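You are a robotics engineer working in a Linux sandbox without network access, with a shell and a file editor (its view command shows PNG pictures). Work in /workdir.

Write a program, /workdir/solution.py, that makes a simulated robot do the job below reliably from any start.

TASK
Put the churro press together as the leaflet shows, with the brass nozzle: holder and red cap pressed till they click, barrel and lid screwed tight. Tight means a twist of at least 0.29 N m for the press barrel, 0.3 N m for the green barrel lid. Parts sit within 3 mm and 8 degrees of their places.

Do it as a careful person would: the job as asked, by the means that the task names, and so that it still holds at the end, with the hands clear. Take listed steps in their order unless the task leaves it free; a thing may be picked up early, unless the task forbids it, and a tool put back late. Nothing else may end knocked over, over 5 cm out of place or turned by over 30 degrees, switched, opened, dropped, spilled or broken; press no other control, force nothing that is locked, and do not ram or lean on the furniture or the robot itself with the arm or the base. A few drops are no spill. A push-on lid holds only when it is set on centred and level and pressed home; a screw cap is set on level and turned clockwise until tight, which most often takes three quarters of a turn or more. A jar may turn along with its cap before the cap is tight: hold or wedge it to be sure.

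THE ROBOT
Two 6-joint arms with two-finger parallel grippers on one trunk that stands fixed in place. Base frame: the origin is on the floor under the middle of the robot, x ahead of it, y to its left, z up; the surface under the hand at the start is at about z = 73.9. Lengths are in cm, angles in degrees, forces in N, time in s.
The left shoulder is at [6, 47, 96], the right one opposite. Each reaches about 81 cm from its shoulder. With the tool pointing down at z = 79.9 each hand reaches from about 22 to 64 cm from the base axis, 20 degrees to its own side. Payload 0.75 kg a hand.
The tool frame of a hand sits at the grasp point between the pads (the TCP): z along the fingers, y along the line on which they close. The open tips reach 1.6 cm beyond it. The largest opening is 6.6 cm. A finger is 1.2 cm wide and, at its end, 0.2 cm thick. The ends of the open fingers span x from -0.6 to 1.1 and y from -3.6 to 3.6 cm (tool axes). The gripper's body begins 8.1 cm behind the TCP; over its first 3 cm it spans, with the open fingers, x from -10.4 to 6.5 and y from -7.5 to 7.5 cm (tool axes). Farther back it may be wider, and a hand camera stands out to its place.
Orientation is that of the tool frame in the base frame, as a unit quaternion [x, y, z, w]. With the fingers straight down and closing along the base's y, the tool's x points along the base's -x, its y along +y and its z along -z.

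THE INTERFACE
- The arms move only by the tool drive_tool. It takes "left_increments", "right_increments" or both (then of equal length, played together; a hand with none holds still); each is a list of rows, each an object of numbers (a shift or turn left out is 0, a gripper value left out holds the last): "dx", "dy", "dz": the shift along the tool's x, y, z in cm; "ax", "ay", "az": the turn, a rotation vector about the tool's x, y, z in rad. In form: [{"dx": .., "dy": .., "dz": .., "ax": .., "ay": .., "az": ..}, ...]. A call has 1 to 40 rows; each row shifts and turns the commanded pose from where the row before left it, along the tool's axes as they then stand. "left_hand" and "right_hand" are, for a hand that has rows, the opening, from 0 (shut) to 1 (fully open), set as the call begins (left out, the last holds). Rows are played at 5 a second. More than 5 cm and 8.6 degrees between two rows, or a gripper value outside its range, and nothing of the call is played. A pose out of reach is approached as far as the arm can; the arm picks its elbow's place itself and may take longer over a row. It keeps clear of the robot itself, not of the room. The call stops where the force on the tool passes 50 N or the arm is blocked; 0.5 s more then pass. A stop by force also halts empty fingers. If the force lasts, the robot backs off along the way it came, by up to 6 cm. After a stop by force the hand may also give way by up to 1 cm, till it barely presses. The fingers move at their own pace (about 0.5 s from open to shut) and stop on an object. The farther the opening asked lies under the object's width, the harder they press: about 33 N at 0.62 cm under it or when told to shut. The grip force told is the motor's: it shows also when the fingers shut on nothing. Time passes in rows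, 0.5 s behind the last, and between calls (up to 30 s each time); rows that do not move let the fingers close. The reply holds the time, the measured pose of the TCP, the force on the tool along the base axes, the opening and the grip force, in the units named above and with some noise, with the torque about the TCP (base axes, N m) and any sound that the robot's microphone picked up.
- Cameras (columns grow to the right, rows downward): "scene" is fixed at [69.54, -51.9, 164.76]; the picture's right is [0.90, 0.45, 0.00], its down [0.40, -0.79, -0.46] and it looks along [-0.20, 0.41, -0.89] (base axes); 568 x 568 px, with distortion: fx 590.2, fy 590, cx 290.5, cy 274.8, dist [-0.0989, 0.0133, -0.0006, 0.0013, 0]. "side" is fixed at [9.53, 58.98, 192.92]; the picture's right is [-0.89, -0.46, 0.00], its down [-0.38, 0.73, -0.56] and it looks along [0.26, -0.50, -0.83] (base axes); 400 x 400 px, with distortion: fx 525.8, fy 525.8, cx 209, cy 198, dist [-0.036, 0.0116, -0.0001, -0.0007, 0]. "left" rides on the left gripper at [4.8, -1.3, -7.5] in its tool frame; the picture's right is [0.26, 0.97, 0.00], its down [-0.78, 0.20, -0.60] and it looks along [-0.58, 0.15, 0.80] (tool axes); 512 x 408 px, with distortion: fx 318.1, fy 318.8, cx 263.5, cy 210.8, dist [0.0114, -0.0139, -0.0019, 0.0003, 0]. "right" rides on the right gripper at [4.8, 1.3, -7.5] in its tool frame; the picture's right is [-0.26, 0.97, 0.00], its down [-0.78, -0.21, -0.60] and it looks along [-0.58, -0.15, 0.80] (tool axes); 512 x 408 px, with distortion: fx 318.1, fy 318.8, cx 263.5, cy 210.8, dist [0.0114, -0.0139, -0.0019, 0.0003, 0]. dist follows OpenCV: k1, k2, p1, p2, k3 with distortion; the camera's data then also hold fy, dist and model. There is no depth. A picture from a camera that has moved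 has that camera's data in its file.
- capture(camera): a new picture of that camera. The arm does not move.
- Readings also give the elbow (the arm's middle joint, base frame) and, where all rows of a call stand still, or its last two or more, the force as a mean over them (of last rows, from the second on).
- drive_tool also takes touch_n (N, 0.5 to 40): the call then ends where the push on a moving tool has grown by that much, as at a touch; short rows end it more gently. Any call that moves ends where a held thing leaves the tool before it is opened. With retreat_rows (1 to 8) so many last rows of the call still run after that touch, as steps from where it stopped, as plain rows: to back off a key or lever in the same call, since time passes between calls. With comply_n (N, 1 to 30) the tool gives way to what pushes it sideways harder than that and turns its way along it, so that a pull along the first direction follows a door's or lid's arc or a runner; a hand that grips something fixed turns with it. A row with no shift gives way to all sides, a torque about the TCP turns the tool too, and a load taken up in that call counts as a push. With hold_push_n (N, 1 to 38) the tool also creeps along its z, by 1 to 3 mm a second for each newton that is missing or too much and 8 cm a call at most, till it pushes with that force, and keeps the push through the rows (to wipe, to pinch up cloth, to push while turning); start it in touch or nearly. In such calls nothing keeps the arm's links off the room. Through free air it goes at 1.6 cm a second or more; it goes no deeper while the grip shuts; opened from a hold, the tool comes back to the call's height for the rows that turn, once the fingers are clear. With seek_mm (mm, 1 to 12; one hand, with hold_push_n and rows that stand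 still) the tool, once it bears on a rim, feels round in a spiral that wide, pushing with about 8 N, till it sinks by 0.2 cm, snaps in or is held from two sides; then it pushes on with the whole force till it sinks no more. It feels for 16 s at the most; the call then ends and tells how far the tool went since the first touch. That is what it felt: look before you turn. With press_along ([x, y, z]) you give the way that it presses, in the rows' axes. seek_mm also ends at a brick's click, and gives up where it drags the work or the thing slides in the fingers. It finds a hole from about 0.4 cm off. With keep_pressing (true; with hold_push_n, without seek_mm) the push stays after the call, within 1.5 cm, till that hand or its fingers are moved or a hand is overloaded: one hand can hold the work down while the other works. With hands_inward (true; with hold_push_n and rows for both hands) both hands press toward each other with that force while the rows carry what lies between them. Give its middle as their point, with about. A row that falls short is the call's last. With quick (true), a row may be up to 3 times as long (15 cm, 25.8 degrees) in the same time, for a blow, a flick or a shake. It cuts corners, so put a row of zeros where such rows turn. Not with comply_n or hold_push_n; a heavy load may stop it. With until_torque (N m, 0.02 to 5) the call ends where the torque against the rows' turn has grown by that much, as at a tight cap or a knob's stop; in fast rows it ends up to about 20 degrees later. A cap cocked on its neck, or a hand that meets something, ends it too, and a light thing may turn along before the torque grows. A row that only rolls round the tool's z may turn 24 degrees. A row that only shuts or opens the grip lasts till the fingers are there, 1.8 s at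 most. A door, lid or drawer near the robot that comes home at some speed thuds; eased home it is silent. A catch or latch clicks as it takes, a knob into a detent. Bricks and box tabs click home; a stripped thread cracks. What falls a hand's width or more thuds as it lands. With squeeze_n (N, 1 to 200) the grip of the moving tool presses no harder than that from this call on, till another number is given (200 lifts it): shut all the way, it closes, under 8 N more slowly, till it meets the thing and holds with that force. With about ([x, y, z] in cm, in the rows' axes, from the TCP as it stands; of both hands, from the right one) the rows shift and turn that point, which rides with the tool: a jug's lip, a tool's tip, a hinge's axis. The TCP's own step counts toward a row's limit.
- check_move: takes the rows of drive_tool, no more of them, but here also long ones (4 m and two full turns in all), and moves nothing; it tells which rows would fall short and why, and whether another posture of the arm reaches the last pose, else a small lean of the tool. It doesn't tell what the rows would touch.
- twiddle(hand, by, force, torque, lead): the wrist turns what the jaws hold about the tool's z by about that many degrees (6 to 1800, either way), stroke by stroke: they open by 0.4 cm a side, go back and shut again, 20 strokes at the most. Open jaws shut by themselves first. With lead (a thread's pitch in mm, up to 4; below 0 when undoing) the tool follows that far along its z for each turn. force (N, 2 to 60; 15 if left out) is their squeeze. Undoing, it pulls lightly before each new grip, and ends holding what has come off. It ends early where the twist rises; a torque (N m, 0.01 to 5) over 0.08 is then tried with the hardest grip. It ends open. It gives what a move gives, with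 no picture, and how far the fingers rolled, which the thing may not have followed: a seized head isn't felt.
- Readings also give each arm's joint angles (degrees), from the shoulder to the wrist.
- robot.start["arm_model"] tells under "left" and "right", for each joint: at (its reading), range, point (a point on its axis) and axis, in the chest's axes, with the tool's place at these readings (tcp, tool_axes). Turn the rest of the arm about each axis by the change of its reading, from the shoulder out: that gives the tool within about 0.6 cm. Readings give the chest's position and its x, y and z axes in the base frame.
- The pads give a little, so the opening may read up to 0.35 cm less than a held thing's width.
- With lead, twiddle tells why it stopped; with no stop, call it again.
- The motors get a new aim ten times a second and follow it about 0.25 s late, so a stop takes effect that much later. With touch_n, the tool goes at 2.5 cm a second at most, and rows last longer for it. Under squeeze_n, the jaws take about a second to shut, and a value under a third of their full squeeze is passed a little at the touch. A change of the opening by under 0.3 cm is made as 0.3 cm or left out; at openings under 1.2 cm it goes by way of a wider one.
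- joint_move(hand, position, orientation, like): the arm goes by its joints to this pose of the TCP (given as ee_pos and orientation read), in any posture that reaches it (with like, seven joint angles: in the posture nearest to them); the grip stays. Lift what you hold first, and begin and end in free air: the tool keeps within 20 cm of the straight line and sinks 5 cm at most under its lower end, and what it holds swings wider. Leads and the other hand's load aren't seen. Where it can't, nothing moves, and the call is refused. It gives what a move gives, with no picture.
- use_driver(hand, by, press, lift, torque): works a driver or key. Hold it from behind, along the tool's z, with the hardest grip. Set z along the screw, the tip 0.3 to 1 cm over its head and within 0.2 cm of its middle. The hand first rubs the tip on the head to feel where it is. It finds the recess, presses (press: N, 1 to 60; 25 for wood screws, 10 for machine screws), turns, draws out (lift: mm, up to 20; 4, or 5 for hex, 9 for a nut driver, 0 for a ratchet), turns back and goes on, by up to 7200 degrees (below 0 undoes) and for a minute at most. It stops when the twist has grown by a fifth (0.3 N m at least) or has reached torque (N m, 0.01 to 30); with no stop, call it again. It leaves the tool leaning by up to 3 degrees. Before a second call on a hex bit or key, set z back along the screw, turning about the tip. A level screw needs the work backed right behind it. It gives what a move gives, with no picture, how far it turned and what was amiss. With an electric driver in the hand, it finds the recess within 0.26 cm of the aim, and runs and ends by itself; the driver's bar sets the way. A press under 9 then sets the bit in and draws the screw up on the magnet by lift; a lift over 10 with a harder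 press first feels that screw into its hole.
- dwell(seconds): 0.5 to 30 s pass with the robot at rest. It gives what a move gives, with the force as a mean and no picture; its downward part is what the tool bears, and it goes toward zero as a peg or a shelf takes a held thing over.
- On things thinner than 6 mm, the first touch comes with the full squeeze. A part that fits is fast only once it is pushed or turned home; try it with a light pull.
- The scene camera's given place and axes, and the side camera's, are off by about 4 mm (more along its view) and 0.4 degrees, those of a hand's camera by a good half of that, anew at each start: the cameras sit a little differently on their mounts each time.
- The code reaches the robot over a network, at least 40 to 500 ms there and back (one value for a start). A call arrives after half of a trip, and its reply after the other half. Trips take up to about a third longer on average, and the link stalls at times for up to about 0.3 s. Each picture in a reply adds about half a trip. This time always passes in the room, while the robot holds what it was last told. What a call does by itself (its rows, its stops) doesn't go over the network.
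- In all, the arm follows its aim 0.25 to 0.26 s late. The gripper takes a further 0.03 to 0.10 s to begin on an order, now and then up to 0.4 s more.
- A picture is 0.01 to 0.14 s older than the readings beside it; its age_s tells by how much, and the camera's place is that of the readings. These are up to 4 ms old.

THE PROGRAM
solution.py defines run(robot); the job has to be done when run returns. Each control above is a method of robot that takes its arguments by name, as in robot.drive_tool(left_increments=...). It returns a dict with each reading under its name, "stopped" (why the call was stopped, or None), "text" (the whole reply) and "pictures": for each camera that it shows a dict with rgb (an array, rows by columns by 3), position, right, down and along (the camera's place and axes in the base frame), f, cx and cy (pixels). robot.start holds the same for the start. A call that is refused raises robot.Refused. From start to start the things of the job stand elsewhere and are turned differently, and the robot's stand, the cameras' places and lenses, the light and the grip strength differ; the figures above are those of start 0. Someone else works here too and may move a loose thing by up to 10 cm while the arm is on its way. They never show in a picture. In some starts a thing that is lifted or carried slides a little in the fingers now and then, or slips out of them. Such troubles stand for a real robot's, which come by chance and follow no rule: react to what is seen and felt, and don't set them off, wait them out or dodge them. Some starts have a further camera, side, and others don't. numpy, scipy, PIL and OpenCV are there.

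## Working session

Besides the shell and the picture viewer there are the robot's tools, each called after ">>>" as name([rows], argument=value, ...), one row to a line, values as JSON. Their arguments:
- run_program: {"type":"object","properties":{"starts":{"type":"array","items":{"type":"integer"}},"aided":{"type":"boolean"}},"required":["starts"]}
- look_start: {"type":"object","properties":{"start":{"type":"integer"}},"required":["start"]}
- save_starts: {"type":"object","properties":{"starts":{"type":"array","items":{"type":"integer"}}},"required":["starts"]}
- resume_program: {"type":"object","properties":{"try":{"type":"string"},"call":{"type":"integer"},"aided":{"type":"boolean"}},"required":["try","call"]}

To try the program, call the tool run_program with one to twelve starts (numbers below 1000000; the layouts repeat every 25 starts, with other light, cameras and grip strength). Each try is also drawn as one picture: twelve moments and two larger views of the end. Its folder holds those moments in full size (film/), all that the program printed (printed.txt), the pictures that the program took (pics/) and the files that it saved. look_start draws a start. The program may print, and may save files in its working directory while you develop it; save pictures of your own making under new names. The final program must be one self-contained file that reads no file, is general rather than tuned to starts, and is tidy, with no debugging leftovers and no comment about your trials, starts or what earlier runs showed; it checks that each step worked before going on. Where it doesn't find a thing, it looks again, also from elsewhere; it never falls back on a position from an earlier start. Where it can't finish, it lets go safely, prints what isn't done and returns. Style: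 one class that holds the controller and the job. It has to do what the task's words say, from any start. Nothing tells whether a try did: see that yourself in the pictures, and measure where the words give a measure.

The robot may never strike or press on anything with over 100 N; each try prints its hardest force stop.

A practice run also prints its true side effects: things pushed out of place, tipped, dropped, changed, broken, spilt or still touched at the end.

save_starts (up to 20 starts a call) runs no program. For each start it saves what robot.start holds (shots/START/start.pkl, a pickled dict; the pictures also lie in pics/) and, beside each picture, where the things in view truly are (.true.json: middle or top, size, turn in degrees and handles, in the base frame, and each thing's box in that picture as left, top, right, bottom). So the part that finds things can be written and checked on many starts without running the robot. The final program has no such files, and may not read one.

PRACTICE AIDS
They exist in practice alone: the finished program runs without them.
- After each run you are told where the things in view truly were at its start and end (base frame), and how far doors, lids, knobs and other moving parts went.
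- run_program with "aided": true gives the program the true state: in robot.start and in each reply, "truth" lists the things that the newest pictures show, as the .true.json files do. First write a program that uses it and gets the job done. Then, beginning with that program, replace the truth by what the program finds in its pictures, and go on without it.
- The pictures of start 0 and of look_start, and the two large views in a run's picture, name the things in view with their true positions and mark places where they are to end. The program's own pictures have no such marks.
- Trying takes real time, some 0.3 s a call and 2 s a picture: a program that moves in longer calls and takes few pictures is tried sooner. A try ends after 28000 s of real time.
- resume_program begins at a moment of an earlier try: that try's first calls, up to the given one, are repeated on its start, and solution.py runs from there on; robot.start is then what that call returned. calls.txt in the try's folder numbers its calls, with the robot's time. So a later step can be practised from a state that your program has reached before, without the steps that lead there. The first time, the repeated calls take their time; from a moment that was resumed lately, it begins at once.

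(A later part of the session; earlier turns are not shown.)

View /workdir/runs/031_start0/film.png

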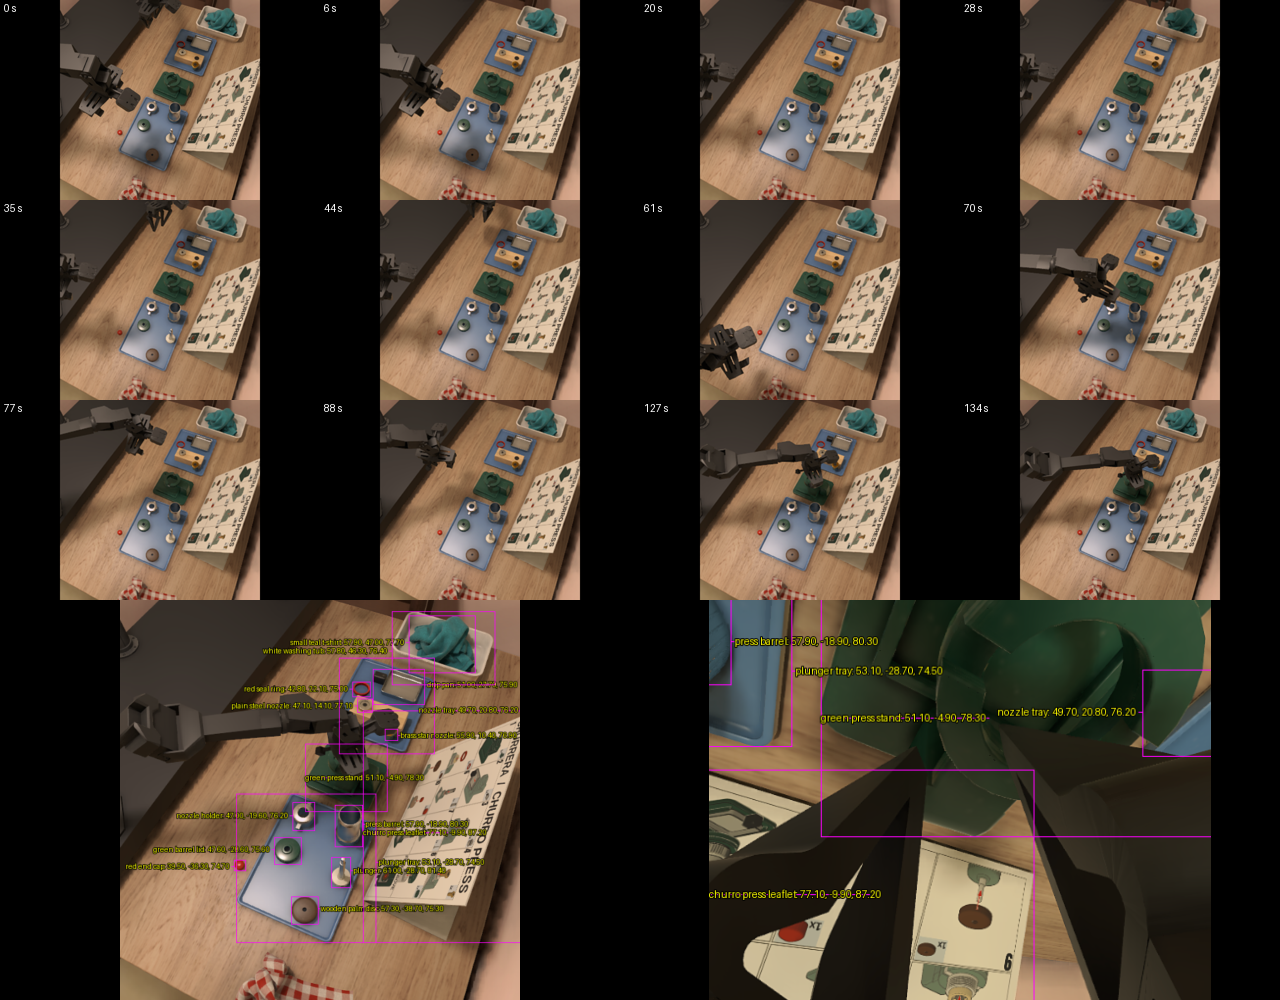

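```bash
cd /workdir && cat > dev/mv.py <<'E'
import re,sys,glob,numpy as np
np.set_printoptions(precision=2,suppress=True,linewidth=200)
for f in sorted(glob.glob(f'/workdir/runs/{sys.argv[1]}*/moves.txt')):
    R=[]
    for l in open(f):
        v=re.findall(r'-?\d+\.?\d*(?:e-?\d+)?',l.replace('->',''))
        if len(v)>=20 and float(v[0])>44: R.append([float(x) for x in v[:20]])
    R=np.array(R); a=np.linalg.norm(R[:,1:4],axis=1); b=np.linalg.norm(R[:,4:7],axis=1); fr=R[:,7]>0
    print(f[14:-10],*[(int(m.sum()),np.percentile(b[m],(50,90,100))) for m in (fr&(a<.5),fr&(a>=.5),~fr&(a>=.6)) if m.any()])
E
python3 dev/mv.py 031; grep -E "^(55[2-9]|56[0-9]|57[0-9]|58[0-3]) " runs/031_start1/moves.txt | tr -s ' ' | cut -c1-140
```

```text
031_start0 (1, array([0.16, 0.16, 0.16])) (1, array([0.19, 0.19, 0.19])) (1, array([0.78, 0.78, 0.78]))
031_start1 (182, array([0.14, 0.27, 1.01])) (63, array([0.24, 0.57, 1.88])) (58, array([0.16, 0.34, 0.7 ]))
031_start2 (45, array([0.17, 0.34, 0.52])) (20, array([0.23, 0.46, 0.64])) (20, array([0.16, 0.31, 0.45]))
031_start4 (52, array([0.15, 0.27, 1.  ])) (17, array([0.24, 0.31, 0.49])) (15, array([0.22, 0.66, 0.97]))
553 r [ 2.02 0.55 -3.25] -> [-0.1 -0.22 0.05] 1 [ 0.02 -0.93 1.43 -0.72 -0.93 0.05] [0.29 0.52 0.55 0.14 0.18 0.34]
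554 r [-0.1 -0.22 0.05] -> [0.35 0.19 0.93] 1 [-0.02 -1.02 0.79 -0.67 -0.61 0.05] [0.27 0.59 0.26 0.14 0.17 0.34]
555 r [0.35 0.19 0.93] -> [0.11 0.18 0.22] 1 [-0.03 -1.04 0.7 -0.67 -0.82 0.05] [0.28 0.59 0.31 0.14 0.09 0.34]
556 r [0.11 0.18 0.22] -> [-0.16 -0.06 -0.36] 1 [-0.03 -1.04 0.99 -0.55 -0.96 0.05] [0.28 0.59 0.26 0.2 0.16 0.34]
557 r [-0.16 -0.06 -0.36] -> [-0.07 -0.02 0.1 ] 1 [-0.03 -1.04 0.82 -0.45 -0.62 0.05] [0.28 0.59 0.26 0.22 0.09 0.34]
558 r [ 0.45 0.26 -0.9 ] -> [ 0.01 0.04 -0.19] 0 [-0.03 -1.04 0.82 -0.45 -0.62 0.05] [0.28 0.59 0.26 0.22 0.09 0.34]
559 r [ 0.46 0.3 -1.09] -> [ 0. 0.14 -0.22] 0 [-0.03 -1.04 0.82 -0.45 -0.62 0.05] [0.28 0.59 0.26 0.22 0.09 0.34]
560 r [ 0.13 0.22 -0.48] -> [ 0.12 -0.05 -0.1 ] 1 [-0.03 -0.91 0.73 -0.73 -0.62 0.05] [0.28 0.65 0.3 0.17 0.09 0.34]
561 r [ 0.12 -0.05 -0.1 ] -> [ 0.02 -0.02 -0.03] 1 [-0.03 -0.86 0.67 -0.82 -0.57 0.05] [0.28 0.66 0.31 0.22 0.09 0.34]
563 r [-0.08 0.01 2.43] -> [0.1 0.12 0.98] 1 [-0.03 -1.42 0.72 -0.81 -0.7 0.11] [0.28 0.84 0.31 0.23 0.09 0.33]
567 r [-0.06 0.19 -2.61] -> [-0.12 -0.02 0.19] 1 [-0.07 -0.42 0.25 -0.12 -0.42 0.13] [0.28 0.82 0.31 0.23 0.09 0.34]
568 r [-0.12 -0.02 0.19] -> [ 0.17 -0.01 -0.15] 1 [-0.22 -0.27 0.25 -0.12 -0.35 0.13] [0.26 0.74 0.31 0.23 0.12 0.34]
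569 r [ 0.17 -0.01 -0.15] -> [0.03 0.01 0.14] 1 [-0.26 -0.26 0.07 -0.03 -0.24 -0.09] [0.29 0.75 0.39 0.24 0.16 0.47]
570 r [0.03 0.01 0.14] -> [-0.05 0.08 0.19] 1 [-0.22 -0.26 0. -0. -0.28 -0.22] [0.28 0.75 0.41 0.24 0.15 0.52]
571 r [-0.05 0.08 0.19] -> [0.07 0.04 0.04] 1 [-0.23 -0.23 -0.05 -0. -0.28 -0.1 ] [0.27 0.74 0.42 0.24 0.15 0.49]
572 r [0.07 0.04 0.04] -> [ 0.03 -0.1 0.02] 1 [-0.23 -0.21 -0.16 -0. -0.28 -0.17] [0.27 0.74 0.44 0.24 0.15 0.44]
573 r [ 0.03 -0.1 0.02] -> [-0.06 0.02 0.12] 1 [-0.22 -0.21 -0.22 -0. -0.18 -0.17] [0.27 0.74 0.45 0.24 0.17 0.44]
574 r [-0.06 0.02 0.12] -> [-0.06 0.06 0.12] 1 [-0.22 -0.29 -0.2 -0.01 -0.29 -0.22] [0.27 0.77 0.44 0.24 0.15 0.46]
575 r [-0.01 0.01 -1.08] -> [-0.07 -0.03 -0.46] 0 [-0.22 -0.29 -0.2 -0.01 -0.29 -0.22] [0.27 0.77 0.44 0.24 0.15 0.46]
576 r [-0.07 -0.02 -1.54] -> [-0.03 -0.02 -0.13] 0 [-0.22 -0.29 -0.2 -0.01 -0.29 -0.22] [0.27 0.77 0.44 0.24 0.15 0.46]
577 r [-0.04 -0.01 -1.21] -> [-0.06 -0.11 -0.04] 0 [-0.22 -0.29 -0.2 -0.01 -0.29 -0.22] [0.27 0.77 0.44 0.24 0.15 0.46]
578 r [-0.06 -0.1 -1.12] -> [-0.14 -0.15 -0.04] 0 [-0.22 -0.29 -0.2 -0.01 -0.29 -0.22] [0.27 0.77 0.44 0.24 0.15 0.46]
579 r [-0.14 -0.15 -1.12] -> [-0.03 -0.1 0.18] 0 [-0.22 -0.29 -0.2 -0.01 -0.29 -0.22] [0.27 0.77 0.44 0.24 0.15 0.46]
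580 r [-0.04 -0.09 -0.9 ] -> [-0. -0.07 0. ] 0 [-0.22 -0.29 -0.2 -0.01 -0.29 -0.22] [0.27 0.77 0.44 0.24 0.15 0.46]
581 r [-0.01 -0.07 -1.08] -> [-0.13 -0.1 0.02] 0 [-0.22 -0.29 -0.2 -0.01 -0.29 -0.22] [0.27 0.77 0.44 0.24 0.15 0.46]
582 r [-0.14 -0.1 -1.06] -> [-0.11 -0.09 0.05] 0 [-0.22 -0.29 -0.2 -0.01 -0.29 -0.22] [0.27 0.77 0.44 0.24 0.15 0.46]
583 r [-0.12 -0.08 -1.03] -> [-0.08 -0.12 0.02] 0 [-0.22 -0.29 -0.2 -0.01 -0.29 -0.22] [0.27 0.77 0.44 0.24 0.15 0.46]
```

```bash
cd /workdir && wc -l src/*.py dev/*.py && cat mk.sh log.sh && cat src/00_head.py src/10_geom.py
```

```text
    43 src/00_head.py
    72 src/10_geom.py
    85 src/12_shapes.py
    63 src/14_parts.py
   233 src/20_arm.py
   139 src/30_calib.py
   127 src/40_fit.py
   149 src/45_find.py
   182 src/50_plan.py
   306 src/60_job.py
    72 dev/ba.py
    47 dev/base.py
    78 dev/cal.py
    63 dev/devtail.py
    36 dev/e1.py
    15 dev/e10.py
     4 dev/e11.py
    11 dev/e12.py
    10 dev/e13.py
    19 dev/e14.py
    12 dev/e15.py
    11 dev/e16.py
    10 dev/e17.py
    12 dev/e18.py
    19 dev/e19.py
    16 dev/e2.py
    15 dev/e20.py
    16 dev/e21.py
    14 dev/e22.py
     9 dev/e23.py
    18 dev/e24.py
    16 dev/e25.py
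    16 dev/e26.py
    14 dev/e27.py
    17 dev/e3.py
    12 dev/e4.py
    14 dev/e5.py
    11 dev/e6.py
    35 dev/e7.py
    28 dev/e8.py
     2 dev/e9.py
    57 dev/errfit.py
    16 dev/findtest.py
     1 dev/full.py
    28 dev/kin.py
    29 dev/meas.py
    16 dev/merits.py
    13 dev/mkthings.py
    16 dev/mont.py
     9 dev/mv.py
    47 dev/off.py
    24 dev/plantest.py
    18 dev/prof.py
     4 dev/sub.py
     7 dev/vw.py
  2356 total
#!/bin/sh
cd /workdir; cat src/[0-8]*.py dev/devtail.py "$@" > solution.py; python3 -m py_compile solution.py
#!/bin/sh
# log.sh [run number] : prints dev.txt compactly
r=$(ls -d /workdir/runs/${1}* | tail -1); echo $r; sed -e 's/array(//g; s/np.float64//g; s/[(),'"'"']//g; s/  */ /g; s/\[ /[/g; s/ \]/]/g' $r/dev.txt | cut -c1-${2:-200}
"""Puts the churro press together. Lengths are in cm, angles in radians, poses are 4x4 matrices."""
import itertools
from collections import namedtuple
from types import SimpleNamespace

import cv2
import numpy as np
from scipy.spatial.transform import Rotation

DEG = np.pi / 180
X, Y, Z = np.eye(3)
HANDS = ("left", "right")
OTHER = {"left": "right", "right": "left"}
SIDE = {"left": 1, "right": -1}

# The arm: link lengths, joint ranges, and the band of friction within which a joint doesn't follow its motor.
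UPPER_ARM, FOREARM, WRIST_TO_TCP, FULL_OPENING = np.array([5.955, 0, 30]), 30.0, 19.975, 6.6
JOINT_LOW = np.array([-170, -100, 17, -165, -100, -168]) * DEG
JOINT_HIGH = np.array([170, 66, 170, 165, 121, 168]) * DEG
FRICTION_BAND = np.array([0.33, 0.55, 0.65, 0.35, 0.22, 0.35]) * DEG
STIFFNESS = np.array([100, 250, 250, 50, 50, 50])  # N m for each radian

# Spread of what is calibrated for each arm: joint offsets, the camera's shift and turn on its mount,
# the shoulder's shift and lean, and the sag of three links for each N m.
ERROR_SPREAD = np.r_[[2.5 * DEG] * 6, [0.25] * 3, [0.3 * DEG] * 3, [0.06] * 3, [0.1 * DEG] * 2, [0.1 * DEG] * 3]

TIGHT, FIRM = 0.3, 0.7  # N m: the twist that the task asks for, and the twist at which screwing ends.
TRAY_FLOOR = 0.6
SITE = np.array([29.5, -2.5])  # Both hands reach this place from straight above, up to the press's height.

# The leaflet's steps. A part is centred on another, so high over the table. So far above its seat it first meets the
# press, and so far above it it is let go. It is gripped where it has this width, with the fingertips at this level.
Step = namedtuple("Step", "on height entry rest width tips")
STEPS = dict(
    pan=Step("stand", 1.62, 0.75, 0, 2.0, 0.9),
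    holder=Step("stand", 6.87, 1.83, 0.9, 4.8, 2.0),
    nozzle=Step("stand", 6.42, 3.85, 0, 3.6, 4.0),
    seal=Step("stand", 10.25, 0.87, 0.45, 0.45, 0.47),
    barrel=Step("stand", 9.0, 2.15, 0.68, 4.9, 8.5),
    plunger=Step("barrel", 11.12, 9.4, 0.1, 1.2, 9.6),
    lid=Step("barrel", 19.28, 5.55, 0.62, 5.75, 0.25),
    disc=Step("plunger", 22.25, 2.6, 0.15, 5.55, 0.25),
    cap=Step("plunger", 23.95, 0.9, 0.25, 2.15, 0.25))


def unit(v):
    v = np.asarray(v, float)
    return v / np.maximum(np.linalg.norm(v, axis=-1, keepdims=True), 1e-12)


def rotation(vector):
    return cv2.Rodrigues(np.asarray(vector, float))[0]


def rotation_vector(matrix):
    return Rotation.from_matrix(matrix).as_rotvec()


def turn_onto(a, b):
    """The least rotation that takes the unit vector a to b."""
    axis = np.cross(a, b)
    return rotation(unit(axis if np.linalg.norm(axis) > 1e-9 else np.cross(a, [0.6, 0.8, 0.01])) * angle_between(a, b))


def angle_between(a, b):
    return np.arctan2(np.linalg.norm(np.cross(a, b)), np.dot(a, b))


def wrap(angle):
    return (angle + np.pi) % (2 * np.pi) - np.pi


def heading(angle):
    return np.array([np.cos(angle), np.sin(angle), 0])


def frame(position=(0, 0, 0), axes=np.eye(3)):
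    pose = np.eye(4)
    pose[:3, :3], pose[:3, 3] = axes, position
    return pose


def inverse(pose):
    return frame(-pose[:3, :3].T @ pose[:3, 3], pose[:3, :3].T)


def carry(pose, points):
    return np.asarray(points, float) @ pose[:3, :3].T + pose[:3, 3]


def shifted(pose, shift):
    return frame(pose[:3, 3] + shift, pose[:3, :3])


def backed(pose, distance):
    """A tool's pose, drawn back along its fingers."""
    return shifted(pose, -distance * pose[:3, 2])


def spun(pose, angle):
    return pose @ frame(axes=rotation(Z * angle))


def yaw_of(pose):
    return np.arctan2(pose[1, 0] - pose[0, 1], pose[0, 0] + pose[1, 1])


def tool_axes(yaw, lean=0.0, toward=None):
    """Fingers down, the camera looking toward yaw; then the fingers lean toward the given heading."""
    toward = yaw if toward is None else toward
    return rotation(np.cross(heading(toward), Z) * lean) @ rotation(Z * yaw) @ np.diag([-1.0, 1, -1])


class Setback(Exception):
    """A step didn't go as planned."""
```

```bash
cd /workdir && cat src/12_shapes.py src/14_parts.py
```

```text
# ---------------------------------------------------------------------- shapes

def solid(profile, hidden=(), centre=(0, 0), half=(0, 0)):
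    """A profile of (radius, height) points, counter-clockwise, swept round a rectangle or, by default, an axis.

    The hidden points close the profile, but aren't looked for in pictures. The solid holds a raster of the
    distance to its surface, and pieces of edge: their places, directions, two faces' normals, and sharpness.
    """
    outline = np.array(list(profile) + list(hidden), float)
    low, high = np.array([0, outline[:, 1].min()]) - 1, outline.max(0) + 1
    filled = np.zeros(np.ceil((high - low) / 0.02).astype(int)[::-1], np.uint8)
    mirrored = np.where((outline == 0) & [True, False], -1, outline)
    cv2.fillPoly(filled, [np.round((mirrored - low) / 0.02).astype(np.int32)], 1)
    raster = 0.02 * (cv2.distanceTransform(1 - filled, cv2.DIST_L2, 5) - cv2.distanceTransform(filled, cv2.DIST_L2, 5))

    pitch = max(0.22, 0.03 * np.hypot(*half))
    steps = int(np.ceil(outline[:, 0].max() * np.pi / 2 / pitch))
    sides = unit(np.roll(outline, -1, 0) - outline) @ [[0, -1], [1, 0]]
    rows = []

    def piece(base, angle, point, direction, one, two):
        place = np.r_[centre + base, point[1]] + point[0] * heading(angle)
        rows.append(np.r_[place, direction, one, two, one @ two < 0.85])

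    def normal(side, angle):
        return sides[side, 0] * heading(angle) + sides[side, 1] * Z

    corners = np.array([(1, 1), (-1, 1), (-1, -1), (1, -1)]) * half
    for quarter, i in itertools.product(range(4), range(len(profile))):
        start, corner, before = quarter * np.pi / 2, corners[quarter], corners[quarter - 1]
        straight, bent = int(np.linalg.norm(corner - before) / pitch), round(outline[i, 0] * np.pi / 2 / pitch)
        stations = [(before + (corner - before) * (k + 0.5) / straight, start) for k in range(straight)]
        stations += [(corner, start + np.pi / 2 * (k + 0.5) / bent) for k in range(bent)]
        for base, angle in stations if outline[i, 0] > 0 else ():
            piece(base, angle, outline[i], heading(angle + np.pi / 2), normal(i - 1, angle), normal(i, angle))
        if i + 1 < len(profile) and sides[i, 0] > 0.3:
            run, facet = outline[i + 1] - outline[i], np.pi / 2 / steps
            count = round(np.linalg.norm(run) / pitch)
            for k, j in itertools.product(range(steps), range(count)):
                angle = start + (k + 0.5) * facet
                piece(corner, angle, outline[i] + run * (j + 0.5) / count, unit(run[0] * heading(angle) + run[1] * Z),
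                      normal(i, angle - facet / 2), normal(i, angle + facet / 2))
    return SimpleNamespace(centre=np.array(centre, float), half=np.array(half, float), low=low, high=high,
                           raster=raster, edges=np.array(rows).reshape(-1, 13))


def box(x, y, z, seen=True):
    """A box between the given bounds."""
    upper, lower = [(0.1, z[0]), (0.1, z[1])], [(0, z[1]), (0, z[0])]
    return solid(*((upper, lower) if seen else ((), upper + lower)), centre=(np.mean(x), np.mean(y)),
                 half=(np.ptp(x) / 2 - 0.1, np.ptp(y) / 2 - 0.1))


def distance_to(solids, points):
    """The signed distance of points from the solids, in their frame."""
    distance = np.full(points.shape[:-1], np.inf)
    for s in solids:
        flat = np.maximum(np.abs(points[..., :2] - s.centre) - s.half, 0)
        radius, height = np.hypot(flat[..., 0], flat[..., 1]), points[..., 2]
        r, z = np.minimum(radius, s.high[0] - 0.04), np.clip(height, s.low[1], s.high[1] - 0.04)
        near = s.raster[((z - s.low[1]) / 0.02 + 0.5).astype(int), ((r - s.low[0]) / 0.02 + 0.5).astype(int)]
        beyond = np.hypot(radius - r, height - z)
        distance = np.minimum(distance, near + np.where(beyond > 0, np.hypot(beyond + 0.7, 0.7) - 0.99, 0))
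    return distance


def shape(*solids, colour=None, turns=1, lying=None):
    """A thing made of solids. Its colour is log(R/G), log(B/G); turns tells how many headings of it look different
    in a search; lying is the tilt, in degrees, at which it lies on its side."""
    edges = np.vstack([s.edges[distance_to([o for o in solids if o is not s], s.edges[:, :3]) > -0.05] for s in solids])
    inside = edges[:, :3] - 0.2 * unit(edges[:, 6:9] + edges[:, 9:12])
    middle = (edges[:, :3].min(0) + edges[:, :3].max(0)) / 2
    return SimpleNamespace(solids=solids, edges=edges, spots=few(inside, 24), middle=middle, colour=colour, turns=turns,
                           lying=lying, height=2 * middle[2], size=np.linalg.norm(edges[:, :3] - middle, axis=1).max())


def few(rows, count):
    """At most so many of the rows, picked evenly."""
    return rows if len(rows) <= count else rows[(np.arange(count) * 0.618034 % 1 * len(rows)).astype(int)]


def grid(*spans):
    return np.stack(np.meshgrid(*spans, indexing="ij"), -1).reshape(-1, len(spans))


def press_parts():
    """The things on the table. Each frame lies in the thing's underside, the stand's on the axis of its ring."""
    red, green, blue, steel = (0.95, -0.4), (-0.3, -0.3), (-0.22, 0.12), (0.07, -0.17)
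    nozzle = solid([(0.8, 0), (1.1, 1), (1.1, 3.85), (1.8, 3.85), (1.8, 4.7), (1.2, 4.7)], [(1.2, 4.3), (0, 4.3), (0, 0)])

    def tray(length):
        return solid([(1, 0), (1, 1.2)], [(0.5, 1.2), (0.5, TRAY_FLOOR), (0, TRAY_FLOOR), (0, 0)], half=(10, length / 2 - 1))

    return dict(
        stand=shape(
            solid([(1.7, 0.4), (1.7, 1.45), (1.5, 1.62)], [(0, 1.62), (0, 0.4)], (1.02, 0), (6.8, 5.3)),
            solid([(3.73, 6.65), (3.73, 8.7), (2.48, 8.7), (2.48, 6.65)]),
            box((-6.2, 4.6), (4.58, 5.3), (1.6, 2.35)), box((-6.2, 4.6), (-5.3, -4.58), (1.6, 2.35)),
            box((4.1, 4.6), (-4.7, 4.7), (1.6, 2.35)),
            box((5.2, 8.3), (-1.8, 1.8), (1.5, 7.8), seen=False), box((3.3, 6), (-1.6, 1.6), (6.6, 7.8), seen=False),
            colour=green, turns=48),
        left_tray=shape(tray(27), box((-6, 8), (-9.5, -3.5), (0.5, 4.6)), colour=blue, turns=72),
        right_tray=shape(tray(29), colour=blue, turns=72),
        pan=shape(
            solid([(0.8, 0.05), (0.8, 1.5), (0.62, 1.5)], [(0.62, 0.2), (0, 0.2), (0, 0)], (0, 0), (4.2, 3.7)),
            box((-8.6, -5.15), (-1, 1), (0.35, 2.72)), colour=steel, turns=40),
        barrel=shape(
            solid([(2.5, 0), (2.83, 0), (2.83, 2.3), (2.45, 2.7), (2.45, 11.5), (2.15, 11.5)], [(2.15, 2.3), (2.5, 2.3)]),
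            colour=steel, lying=92.5),
        lid=shape(
            solid([(2.5, 0), (2.87, 0), (2.87, 1.4), (2.6, 1.7), (1.1, 1.7), (1.1, 2.1), (0.67, 2.1)], [(0.67, 1.3), (2.5, 1.3)]),
            colour=green),
        disc=shape(solid([(2.55, 0), (2.8, 0.3), (2.8, 1.2), (2.4, 1.55), (0.45, 1.6)], [(0.45, 0)]), colour=(0.3, -0.25)),
        seal=shape(solid([(2.35, 0), (2.35, 0.9), (1.9, 0.9), (1.9, 0)]), colour=red),
        cap=shape(solid([(1.1, 0), (1.1, 1.0), (0.9, 1.4), (0.5, 1.6)], [(0, 1.6), (0, 1), (0.4, 1), (0.4, 0)]),
                  colour=red, lying=90),
        holder=shape(
            solid([(2.4, 0), (2.4, 3.4), (1.35, 3.4), (1.2, 3.25)], [(1.2, 0)]),
            box((-0.5, 0.5), (2.3, 3.6), (0.9, 1.7)), box((-0.5, 0.5), (-3.6, -2.3), (0.9, 1.7)),
            colour=steel, turns=24, lying=90),
        plunger=shape(
            solid([(2.05, 0), (2.05, 1.3), (0.9, 1.3), (0.6, 1.8), (0.6, 11.3), (0.4, 11.3), (0.4, 13.7)], [(0, 13.7), (0, 0)]),
            colour=steel, lying=97.6),
        nozzle=shape(nozzle, colour=(0.3, -0.75), lying=76),
        steel_nozzle=shape(nozzle, colour=steel),
        leaflet=shape(box((-0.3, 12), (-25, 25), (-5, 29))),
        platform=shape(box((-20, 17.5), (-60, 60), (0, 8.5))))


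def finger_corners(opening):
    """The corners of the two fingers' hulls in the tool's frame."""
    corners = np.array([(x, y, 1.6) for x in (-0.1, 1.1) for y in (0, 0.25)]
                       + [(x, y, -5.3) for x in (-3.4, 2.6) for y in (0.4, 2.4)]) + opening / 2 * Y
    return corners, corners * [1, -1, 1]


def hand_balls(hand, opening):
    """Rows of x, y, z and radius, in the tool's frame, that cover the fingers, the palm, the camera and the wrist."""
    fingers = np.array([(1 - s) * ((1 - t) * c[i] + t * c[i + 2]) + s * ((1 - t) * c[i + 4] + t * c[i + 6])
                        for c in finger_corners(opening) for i in (0, 1)
                        for s in np.linspace(0, 1, 8) ** 1.5 for t in (0, 0.5, 1)])
    return np.vstack([np.c_[fingers, np.zeros(len(fingers))],
                      grid([-2.2, 1.4], np.array([-1, 1]) * (opening / 2 + 1.4), [-6.7], [1.3]),
                      grid([-2.5, 0, 2.5], np.linspace(-6.5, 6.5, 7), [-9.2], [1.2]),
                      grid([-9, -7, -5], [-2, 0, 2], [-9.6, -12], [1.5]),
                      grid([0], [0], [-14, -17, -20], [4.5]), [[4.8, -1.3 * SIDE[hand], -8.3, 2.8]]])
```

```bash
cd /workdir && cat src/20_arm.py
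```

```text
class ChurroPress:
    """The controller of both arms, the sight, and the job."""

    def __init__(self, robot):
        self.robot, self.state = robot, robot.start
        self.shoulder = {h: np.array(robot.start["arm_model"][h]["point"][1]) + 96 * Z for h in HANDS}
        self.error = {h: np.zeros(len(ERROR_SPREAD)) for h in HANDS}
        self.aim = {h: self.reading(h) for h in HANDS}
        self.lag = {h: np.stack([np.zeros(6), FRICTION_BAND], 1) for h in HANDS}
        self.lag_doubt = {h: np.tile(np.diag([0.5 * DEG, 0.12 * DEG]) ** 2, (6, 1, 1)) for h in HANDS}
        self.table, self.clicks = 74.0, 0
        self.views, self.matches = [], []
        self.parts, self.things, self.held = press_parts(), {}, {h: None for h in HANDS}
        self.start_job()

    # ------------------------------------------------------------------ kinematics

    def links(self, hand, q):
        """The tool's pose, and each joint's axis and a point on it."""
        turn, point, axes, points = np.eye(3), self.shoulder[hand], [], []
        reaches = (0 * Z, UPPER_ARM, 0 * Z, FOREARM * Z, 0 * Z, WRIST_TO_TCP * Z)
        for angle, axis, reach in zip(q, (Z, Y, Y, Z, Y, Z), reaches):
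            axes.append(turn @ axis)
            points.append(point)
            turn = turn @ rotation(axis * angle)
            point = point + turn @ reach
        return frame(point, turn), np.array(axes), np.array(points)

    def forward(self, hand, q):
        return self.links(hand, q)[0]

    def solve(self, hand, pose, near):
        """Joint angles for a pose, unwrapped to lie next to the given ones; an overstretched elbow is straight."""
        x, y, z = pose[:3, 3] - WRIST_TO_TCP * pose[:3, 2] - self.shoulder[hand]
        upper, crook = np.linalg.norm(UPPER_ARM), np.arctan2(UPPER_ARM[0], UPPER_ARM[2])
        bend = np.arccos(np.clip((x * x + y * y + z * z - upper ** 2 - FOREARM ** 2) / (2 * upper * FOREARM), -1, 1))
        waist = np.arctan2(y, x)
        pitch = np.arctan2(np.hypot(x, y), z) - np.arctan2(FOREARM * np.sin(bend), upper + FOREARM * np.cos(bend))
        rest = rotation(-Y * (pitch + bend)) @ rotation(-Z * waist) @ pose[:3, :3]
        wrist = np.array([np.arctan2(rest[1, 2], rest[0, 2]), np.arccos(np.clip(rest[2, 2], -1, 1)),
                          np.arctan2(rest[2, 1], -rest[2, 0])])
        if abs(wrap(wrist[0] - near[3])) > np.pi / 2:
            wrist = wrist * [1, -1, 1] + [np.pi, 0, np.pi]
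        return near + wrap(np.r_[waist, pitch - crook, bend + crook, wrist] - near)

    def joints(self, hand):
        mirror = -SIDE[hand]
        return np.array(self.state[hand + "_joint angles"])[[0, 1, 3, 4, 5, 6]] * DEG * [mirror, 1, 1, mirror, 1, mirror]

    def reading(self, hand):
        return frame(self.state[hand + "_ee_pos"], Rotation.from_quat(self.state[hand + "_orientation"]).as_matrix())

    def correction(self, hand, q, error=None):
        """The transform that takes the tool's pose as the motors tell it to its true pose."""
        error = self.error[hand] if error is None else error
        pose, axes, points = self.links(hand, q)
        masses = ((0.8, 0.3 * points[1] + 0.7 * points[2]), (0.9, (points[2] + points[4]) / 2),
                  (1.0, points[4] + 8 * pose[:3, 2]))
        sag = np.zeros(6)
        for joint, link in ((1, 0), (2, 1), (3, 2), (4, 2)):
            lever = sum(mass * (place - points[joint]) for mass, place in masses[link:])
            sag[joint] = error[17 + link] * 0.098 * (lever[0] * axes[joint][1] - lever[1] * axes[joint][0])
        lean = rotation([error[15], error[16], 0])
        mount = frame(points[0] - lean @ points[0] + error[12:15], lean)
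        return mount @ self.forward(hand, q + error[:6] + sag) @ inverse(pose)

    def tool(self, hand):
        """The tool's true pose."""
        return self.correction(hand, self.joints(hand)) @ self.reading(hand)

    def motor_angles(self, hand, pose, near):
        """The joint readings at which the tool truly has this pose."""
        q = self.solve(hand, pose, near + self.error[hand][:6]) - self.error[hand][:6]
        return self.solve(hand, inverse(self.correction(hand, q)) @ pose, q)

    @staticmethod
    def joint_margin(q):
        """How far the joints are from their limits and from a straight wrist."""
        return min(np.min(q - JOINT_LOW), np.min(JOINT_HIGH - q), q[4] - 8 * DEG)

    def posture(self, hand, pose):
        """Joint angles for a pose, with the wrist bent the usual way."""
        q = self.solve(hand, pose, np.zeros(6))
        q = q if q[4] > 0 else wrap(q * [1, 1, 1, 1, -1, 1] + [0, 0, 0, np.pi, 0, np.pi])
        return q - self.error[hand][:6]

    def reaches(self, hand, pose, margin=0.0):
        return self.joint_margin(self.posture(hand, pose)) > margin

    # ------------------------------------------------------------------ motion

    def call(self, name, **arguments):
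        reply = getattr(self.robot, name)(**arguments)
        if "left_ee_pos" in reply:
            self.state = reply
        self.clicks += sum("snap" in line or "click" in line for line in reply["text"].splitlines() if line.startswith("heard"))
        return reply

    def drive(self, hand, aims, **options):
        """Plays one row for each commanded pose, in calls of 40 rows. A stop is a setback."""
        for first in range(0, len(aims), 40):
            rows = []
            for aim in aims[first:first + 40]:
                step = inverse(self.aim[hand]) @ aim
                values = np.r_[step[:3, 3], rotation_vector(step[:3, :3])].round(6).tolist()
                rows.append(dict(zip(("dx", "dy", "dz", "ax", "ay", "az"), values)))
                self.aim[hand] = aim
            stopped = self.call("drive_tool", **{hand + "_increments": rows}, **options)["stopped"]
            if stopped:
                self.aim[hand] = self.reading(hand)
                self.lag_doubt[hand][:, 0, 0] += (0.7 * DEG) ** 2
                raise Setback(f"the {hand} arm {stopped}")

    def line(self, hand, goal, speed, start=None):
        """Joint angles along a straight way to the goal, rolling the way round that the wrist allows."""
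        start, near = (self.tool(hand), self.joints(hand)) if start is None else (start, self.posture(hand, start))
        lean = rotation_vector(turn_onto(start[:3, 2], goal[:3, 2]))
        roll = rotation_vector((rotation(lean) @ start[:3, :3]).T @ goal[:3, :3])[2]
        shift = goal[:3, 3] - start[:3, 3]
        for spin in (roll, roll - np.copysign(2 * np.pi, roll)):
            count = max(np.linalg.norm(shift) / (0.2 * speed), np.hypot(np.linalg.norm(lean), spin) / (7 * DEG), 1)
            path = [near]
            for s in np.linspace(0, 1, int(np.ceil(count)) + 1)[1:]:
                axes = rotation(lean * s) @ start[:3, :3] @ rotation(Z * spin * s)
                path.append(self.motor_angles(hand, frame(start[:3, 3] + shift * s, axes), path[-1]))
            if min(self.joint_margin(q) for q in path[1:]) > min(-2.5 * DEG, self.joint_margin(near) - DEG):
                return path[1:]
        raise Setback(f"the {hand} arm can't reach {goal[:3, 3].round(1)}")

    def follow(self, hand, path, free=True):
        """Follows joint angles, each motor leading its joint by as much as the friction holds it back.

        A move through free air also teaches how much that is."""
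        begin = self.solve(hand, self.reading(hand), self.joints(hand))
        lead = self.solve(hand, self.aim[hand], begin) - begin
        (bias, band), way, mark, aims = self.lag[hand].T, np.zeros(6), begin, []
        for q in path:
            moved = np.abs(q - mark) > np.array([0.04, 0.04, 0.06, 0.12, 0.1, 0.25]) * DEG
            way, mark = np.where(moved, np.sign(q - mark), way), np.where(moved, q, mark)
            lead = np.where(way == 0, np.clip(lead, bias - 0.7 * band, bias + 0.7 * band), bias + way * band)
            if not aims and len(path) > 1:
                aims.append(self.forward(hand, begin + lead))
            aims.append(self.forward(hand, q + lead))
        self.drive(hand, self.in_rows(self.aim[hand], aims))
        if free:
            self.learn_lag(hand, begin, way)

    def strive(self, hand, *poses, push=0.0):
        """Aims the motors at these poses, and as much farther as makes the tool push down with about so many N.

        The arm acts like a spring where something holds it off them."""
        q, aims = self.joints(hand), []
        for pose in poses:
            q = self.motor_angles(hand, pose, q)
            tool, axes, points = self.links(hand, q)
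            torques = -0.01 * push * np.cross(axes, tool[:3, 3] - points)[:, 2]
            aims.append(self.forward(hand, q + self.lag[hand][:, 0] + torques / STIFFNESS))
        self.drive(hand, self.in_rows(self.aim[hand], aims))

    @staticmethod
    def in_rows(start, aims):
        """The same poses, with more between them where a step would be too long for one row."""
        poses = []
        for aim in aims:
            shift, turn = aim[:3, 3] - start[:3, 3], rotation_vector(start[:3, :3].T @ aim[:3, :3])
            count = int(max(np.linalg.norm(shift) / 4.9, np.linalg.norm(turn) / (8.5 * DEG))) + 1
            poses += [frame(start[:3, 3] + shift * s, start[:3, :3] @ rotation(turn * s))
                      for s in np.arange(1, count + 1) / count]
            start = aim
        return poses

    def learn_lag(self, hand, begin, way):
        """A Kalman filter for each joint's sag and friction, fed with how far it came to rest off its motor's aim."""
        q = self.solve(hand, self.reading(hand), self.joints(hand))
        lead, lag, doubt = self.solve(hand, self.aim[hand], q) - q, self.lag[hand], self.lag_doubt[hand]
        doubt[:, 0, 0] += (0.05 * DEG) ** 2 + (0.02 * np.linalg.norm(q - begin)) ** 2
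        doubt[:, 1, 1] += (0.02 * DEG) ** 2
        for j in np.flatnonzero(way):
            row = np.array([1, way[j]])
            miss = lead[j] - row @ lag[j]
            gain = doubt[j] @ row / (row @ doubt[j] @ row + (0.06 * DEG) ** 2)
            lag[j] += gain * miss
            doubt[j] -= np.outer(gain, row @ doubt[j])
        lag[:, 1] = np.clip(lag[:, 1], 0.4 * FRICTION_BAND, 1.8 * FRICTION_BAND)

    def move(self, hand, *goals, speed=20.0, free=True):
        """Goes through the poses in straight lines and eases into the last."""
        path, start = [], None
        for goal in goals:
            path += self.line(hand, goal, speed, start)
            start = goal
        if speed > 4 and len(path) > 1:
            path[-1:] = [path[-1] + (path[-2] - path[-1]) * rest for rest in (0.35, 0.08, 0)]
        self.follow(hand, path, free)

    def miss(self, hand, goal, point=(0, 0, 0)):
        """Where a point in the tool's frame should be, less where it is."""
        return carry(goal, point) - carry(self.tool(hand), point)

    def settle(self, hand, goal, within=0.07, point=(0, 0, 0), along=Z, tries=7):
        """Corrects the pose till the point is in place: closely across the given direction, loosely along it."""
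        for _ in range(tries):
            miss = self.miss(hand, goal, point)
            turn = np.linalg.norm(rotation_vector(self.tool(hand)[:3, :3].T @ goal[:3, :3]))
            if np.linalg.norm(miss - 0.6 * along * (miss @ along)) < within and turn < max(0.6, 8 * within) * DEG:
                break
            self.move(hand, goal, speed=1.5)

    def advance(self, hand, goal, step=1.2):
        """Goes to the goal in short steps, and halts where something holds the tool up. Tells how far it fell short."""
        way = self.miss(hand, goal)
        for rest in np.linspace(1, 0, int(np.linalg.norm(way) / step) + 2)[1:]:
            self.move(hand, shifted(goal, -rest * way), speed=2, free=False)
            if self.miss(hand, shifted(goal, -rest * way)) @ unit(way) > 0.5:
                break
        return self.miss(hand, goal) @ unit(way)

    def grip(self, hand, opening, squeeze=200, wait=3):
        """Sets the opening, in cm, and tells the opening that is reached."""
        self.drive(hand, [self.aim[hand]] * wait, squeeze_n=squeeze,
                   **{hand + "_hand": float(np.clip(opening / FULL_OPENING, 0, 1))})
        return self.opening(hand)

    def opening(self, hand):
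        return self.state[hand + "_gripper_width"]

    def park(self, hand):
        now = self.tool(hand)
        rest = frame([27, 36 * SIDE[hand], self.table + 30], tool_axes(-25 * DEG * SIDE[hand]))
        if np.linalg.norm(now[:3, 3] - rest[:3, 3]) > 3:
            self.travel(hand, rest)
```

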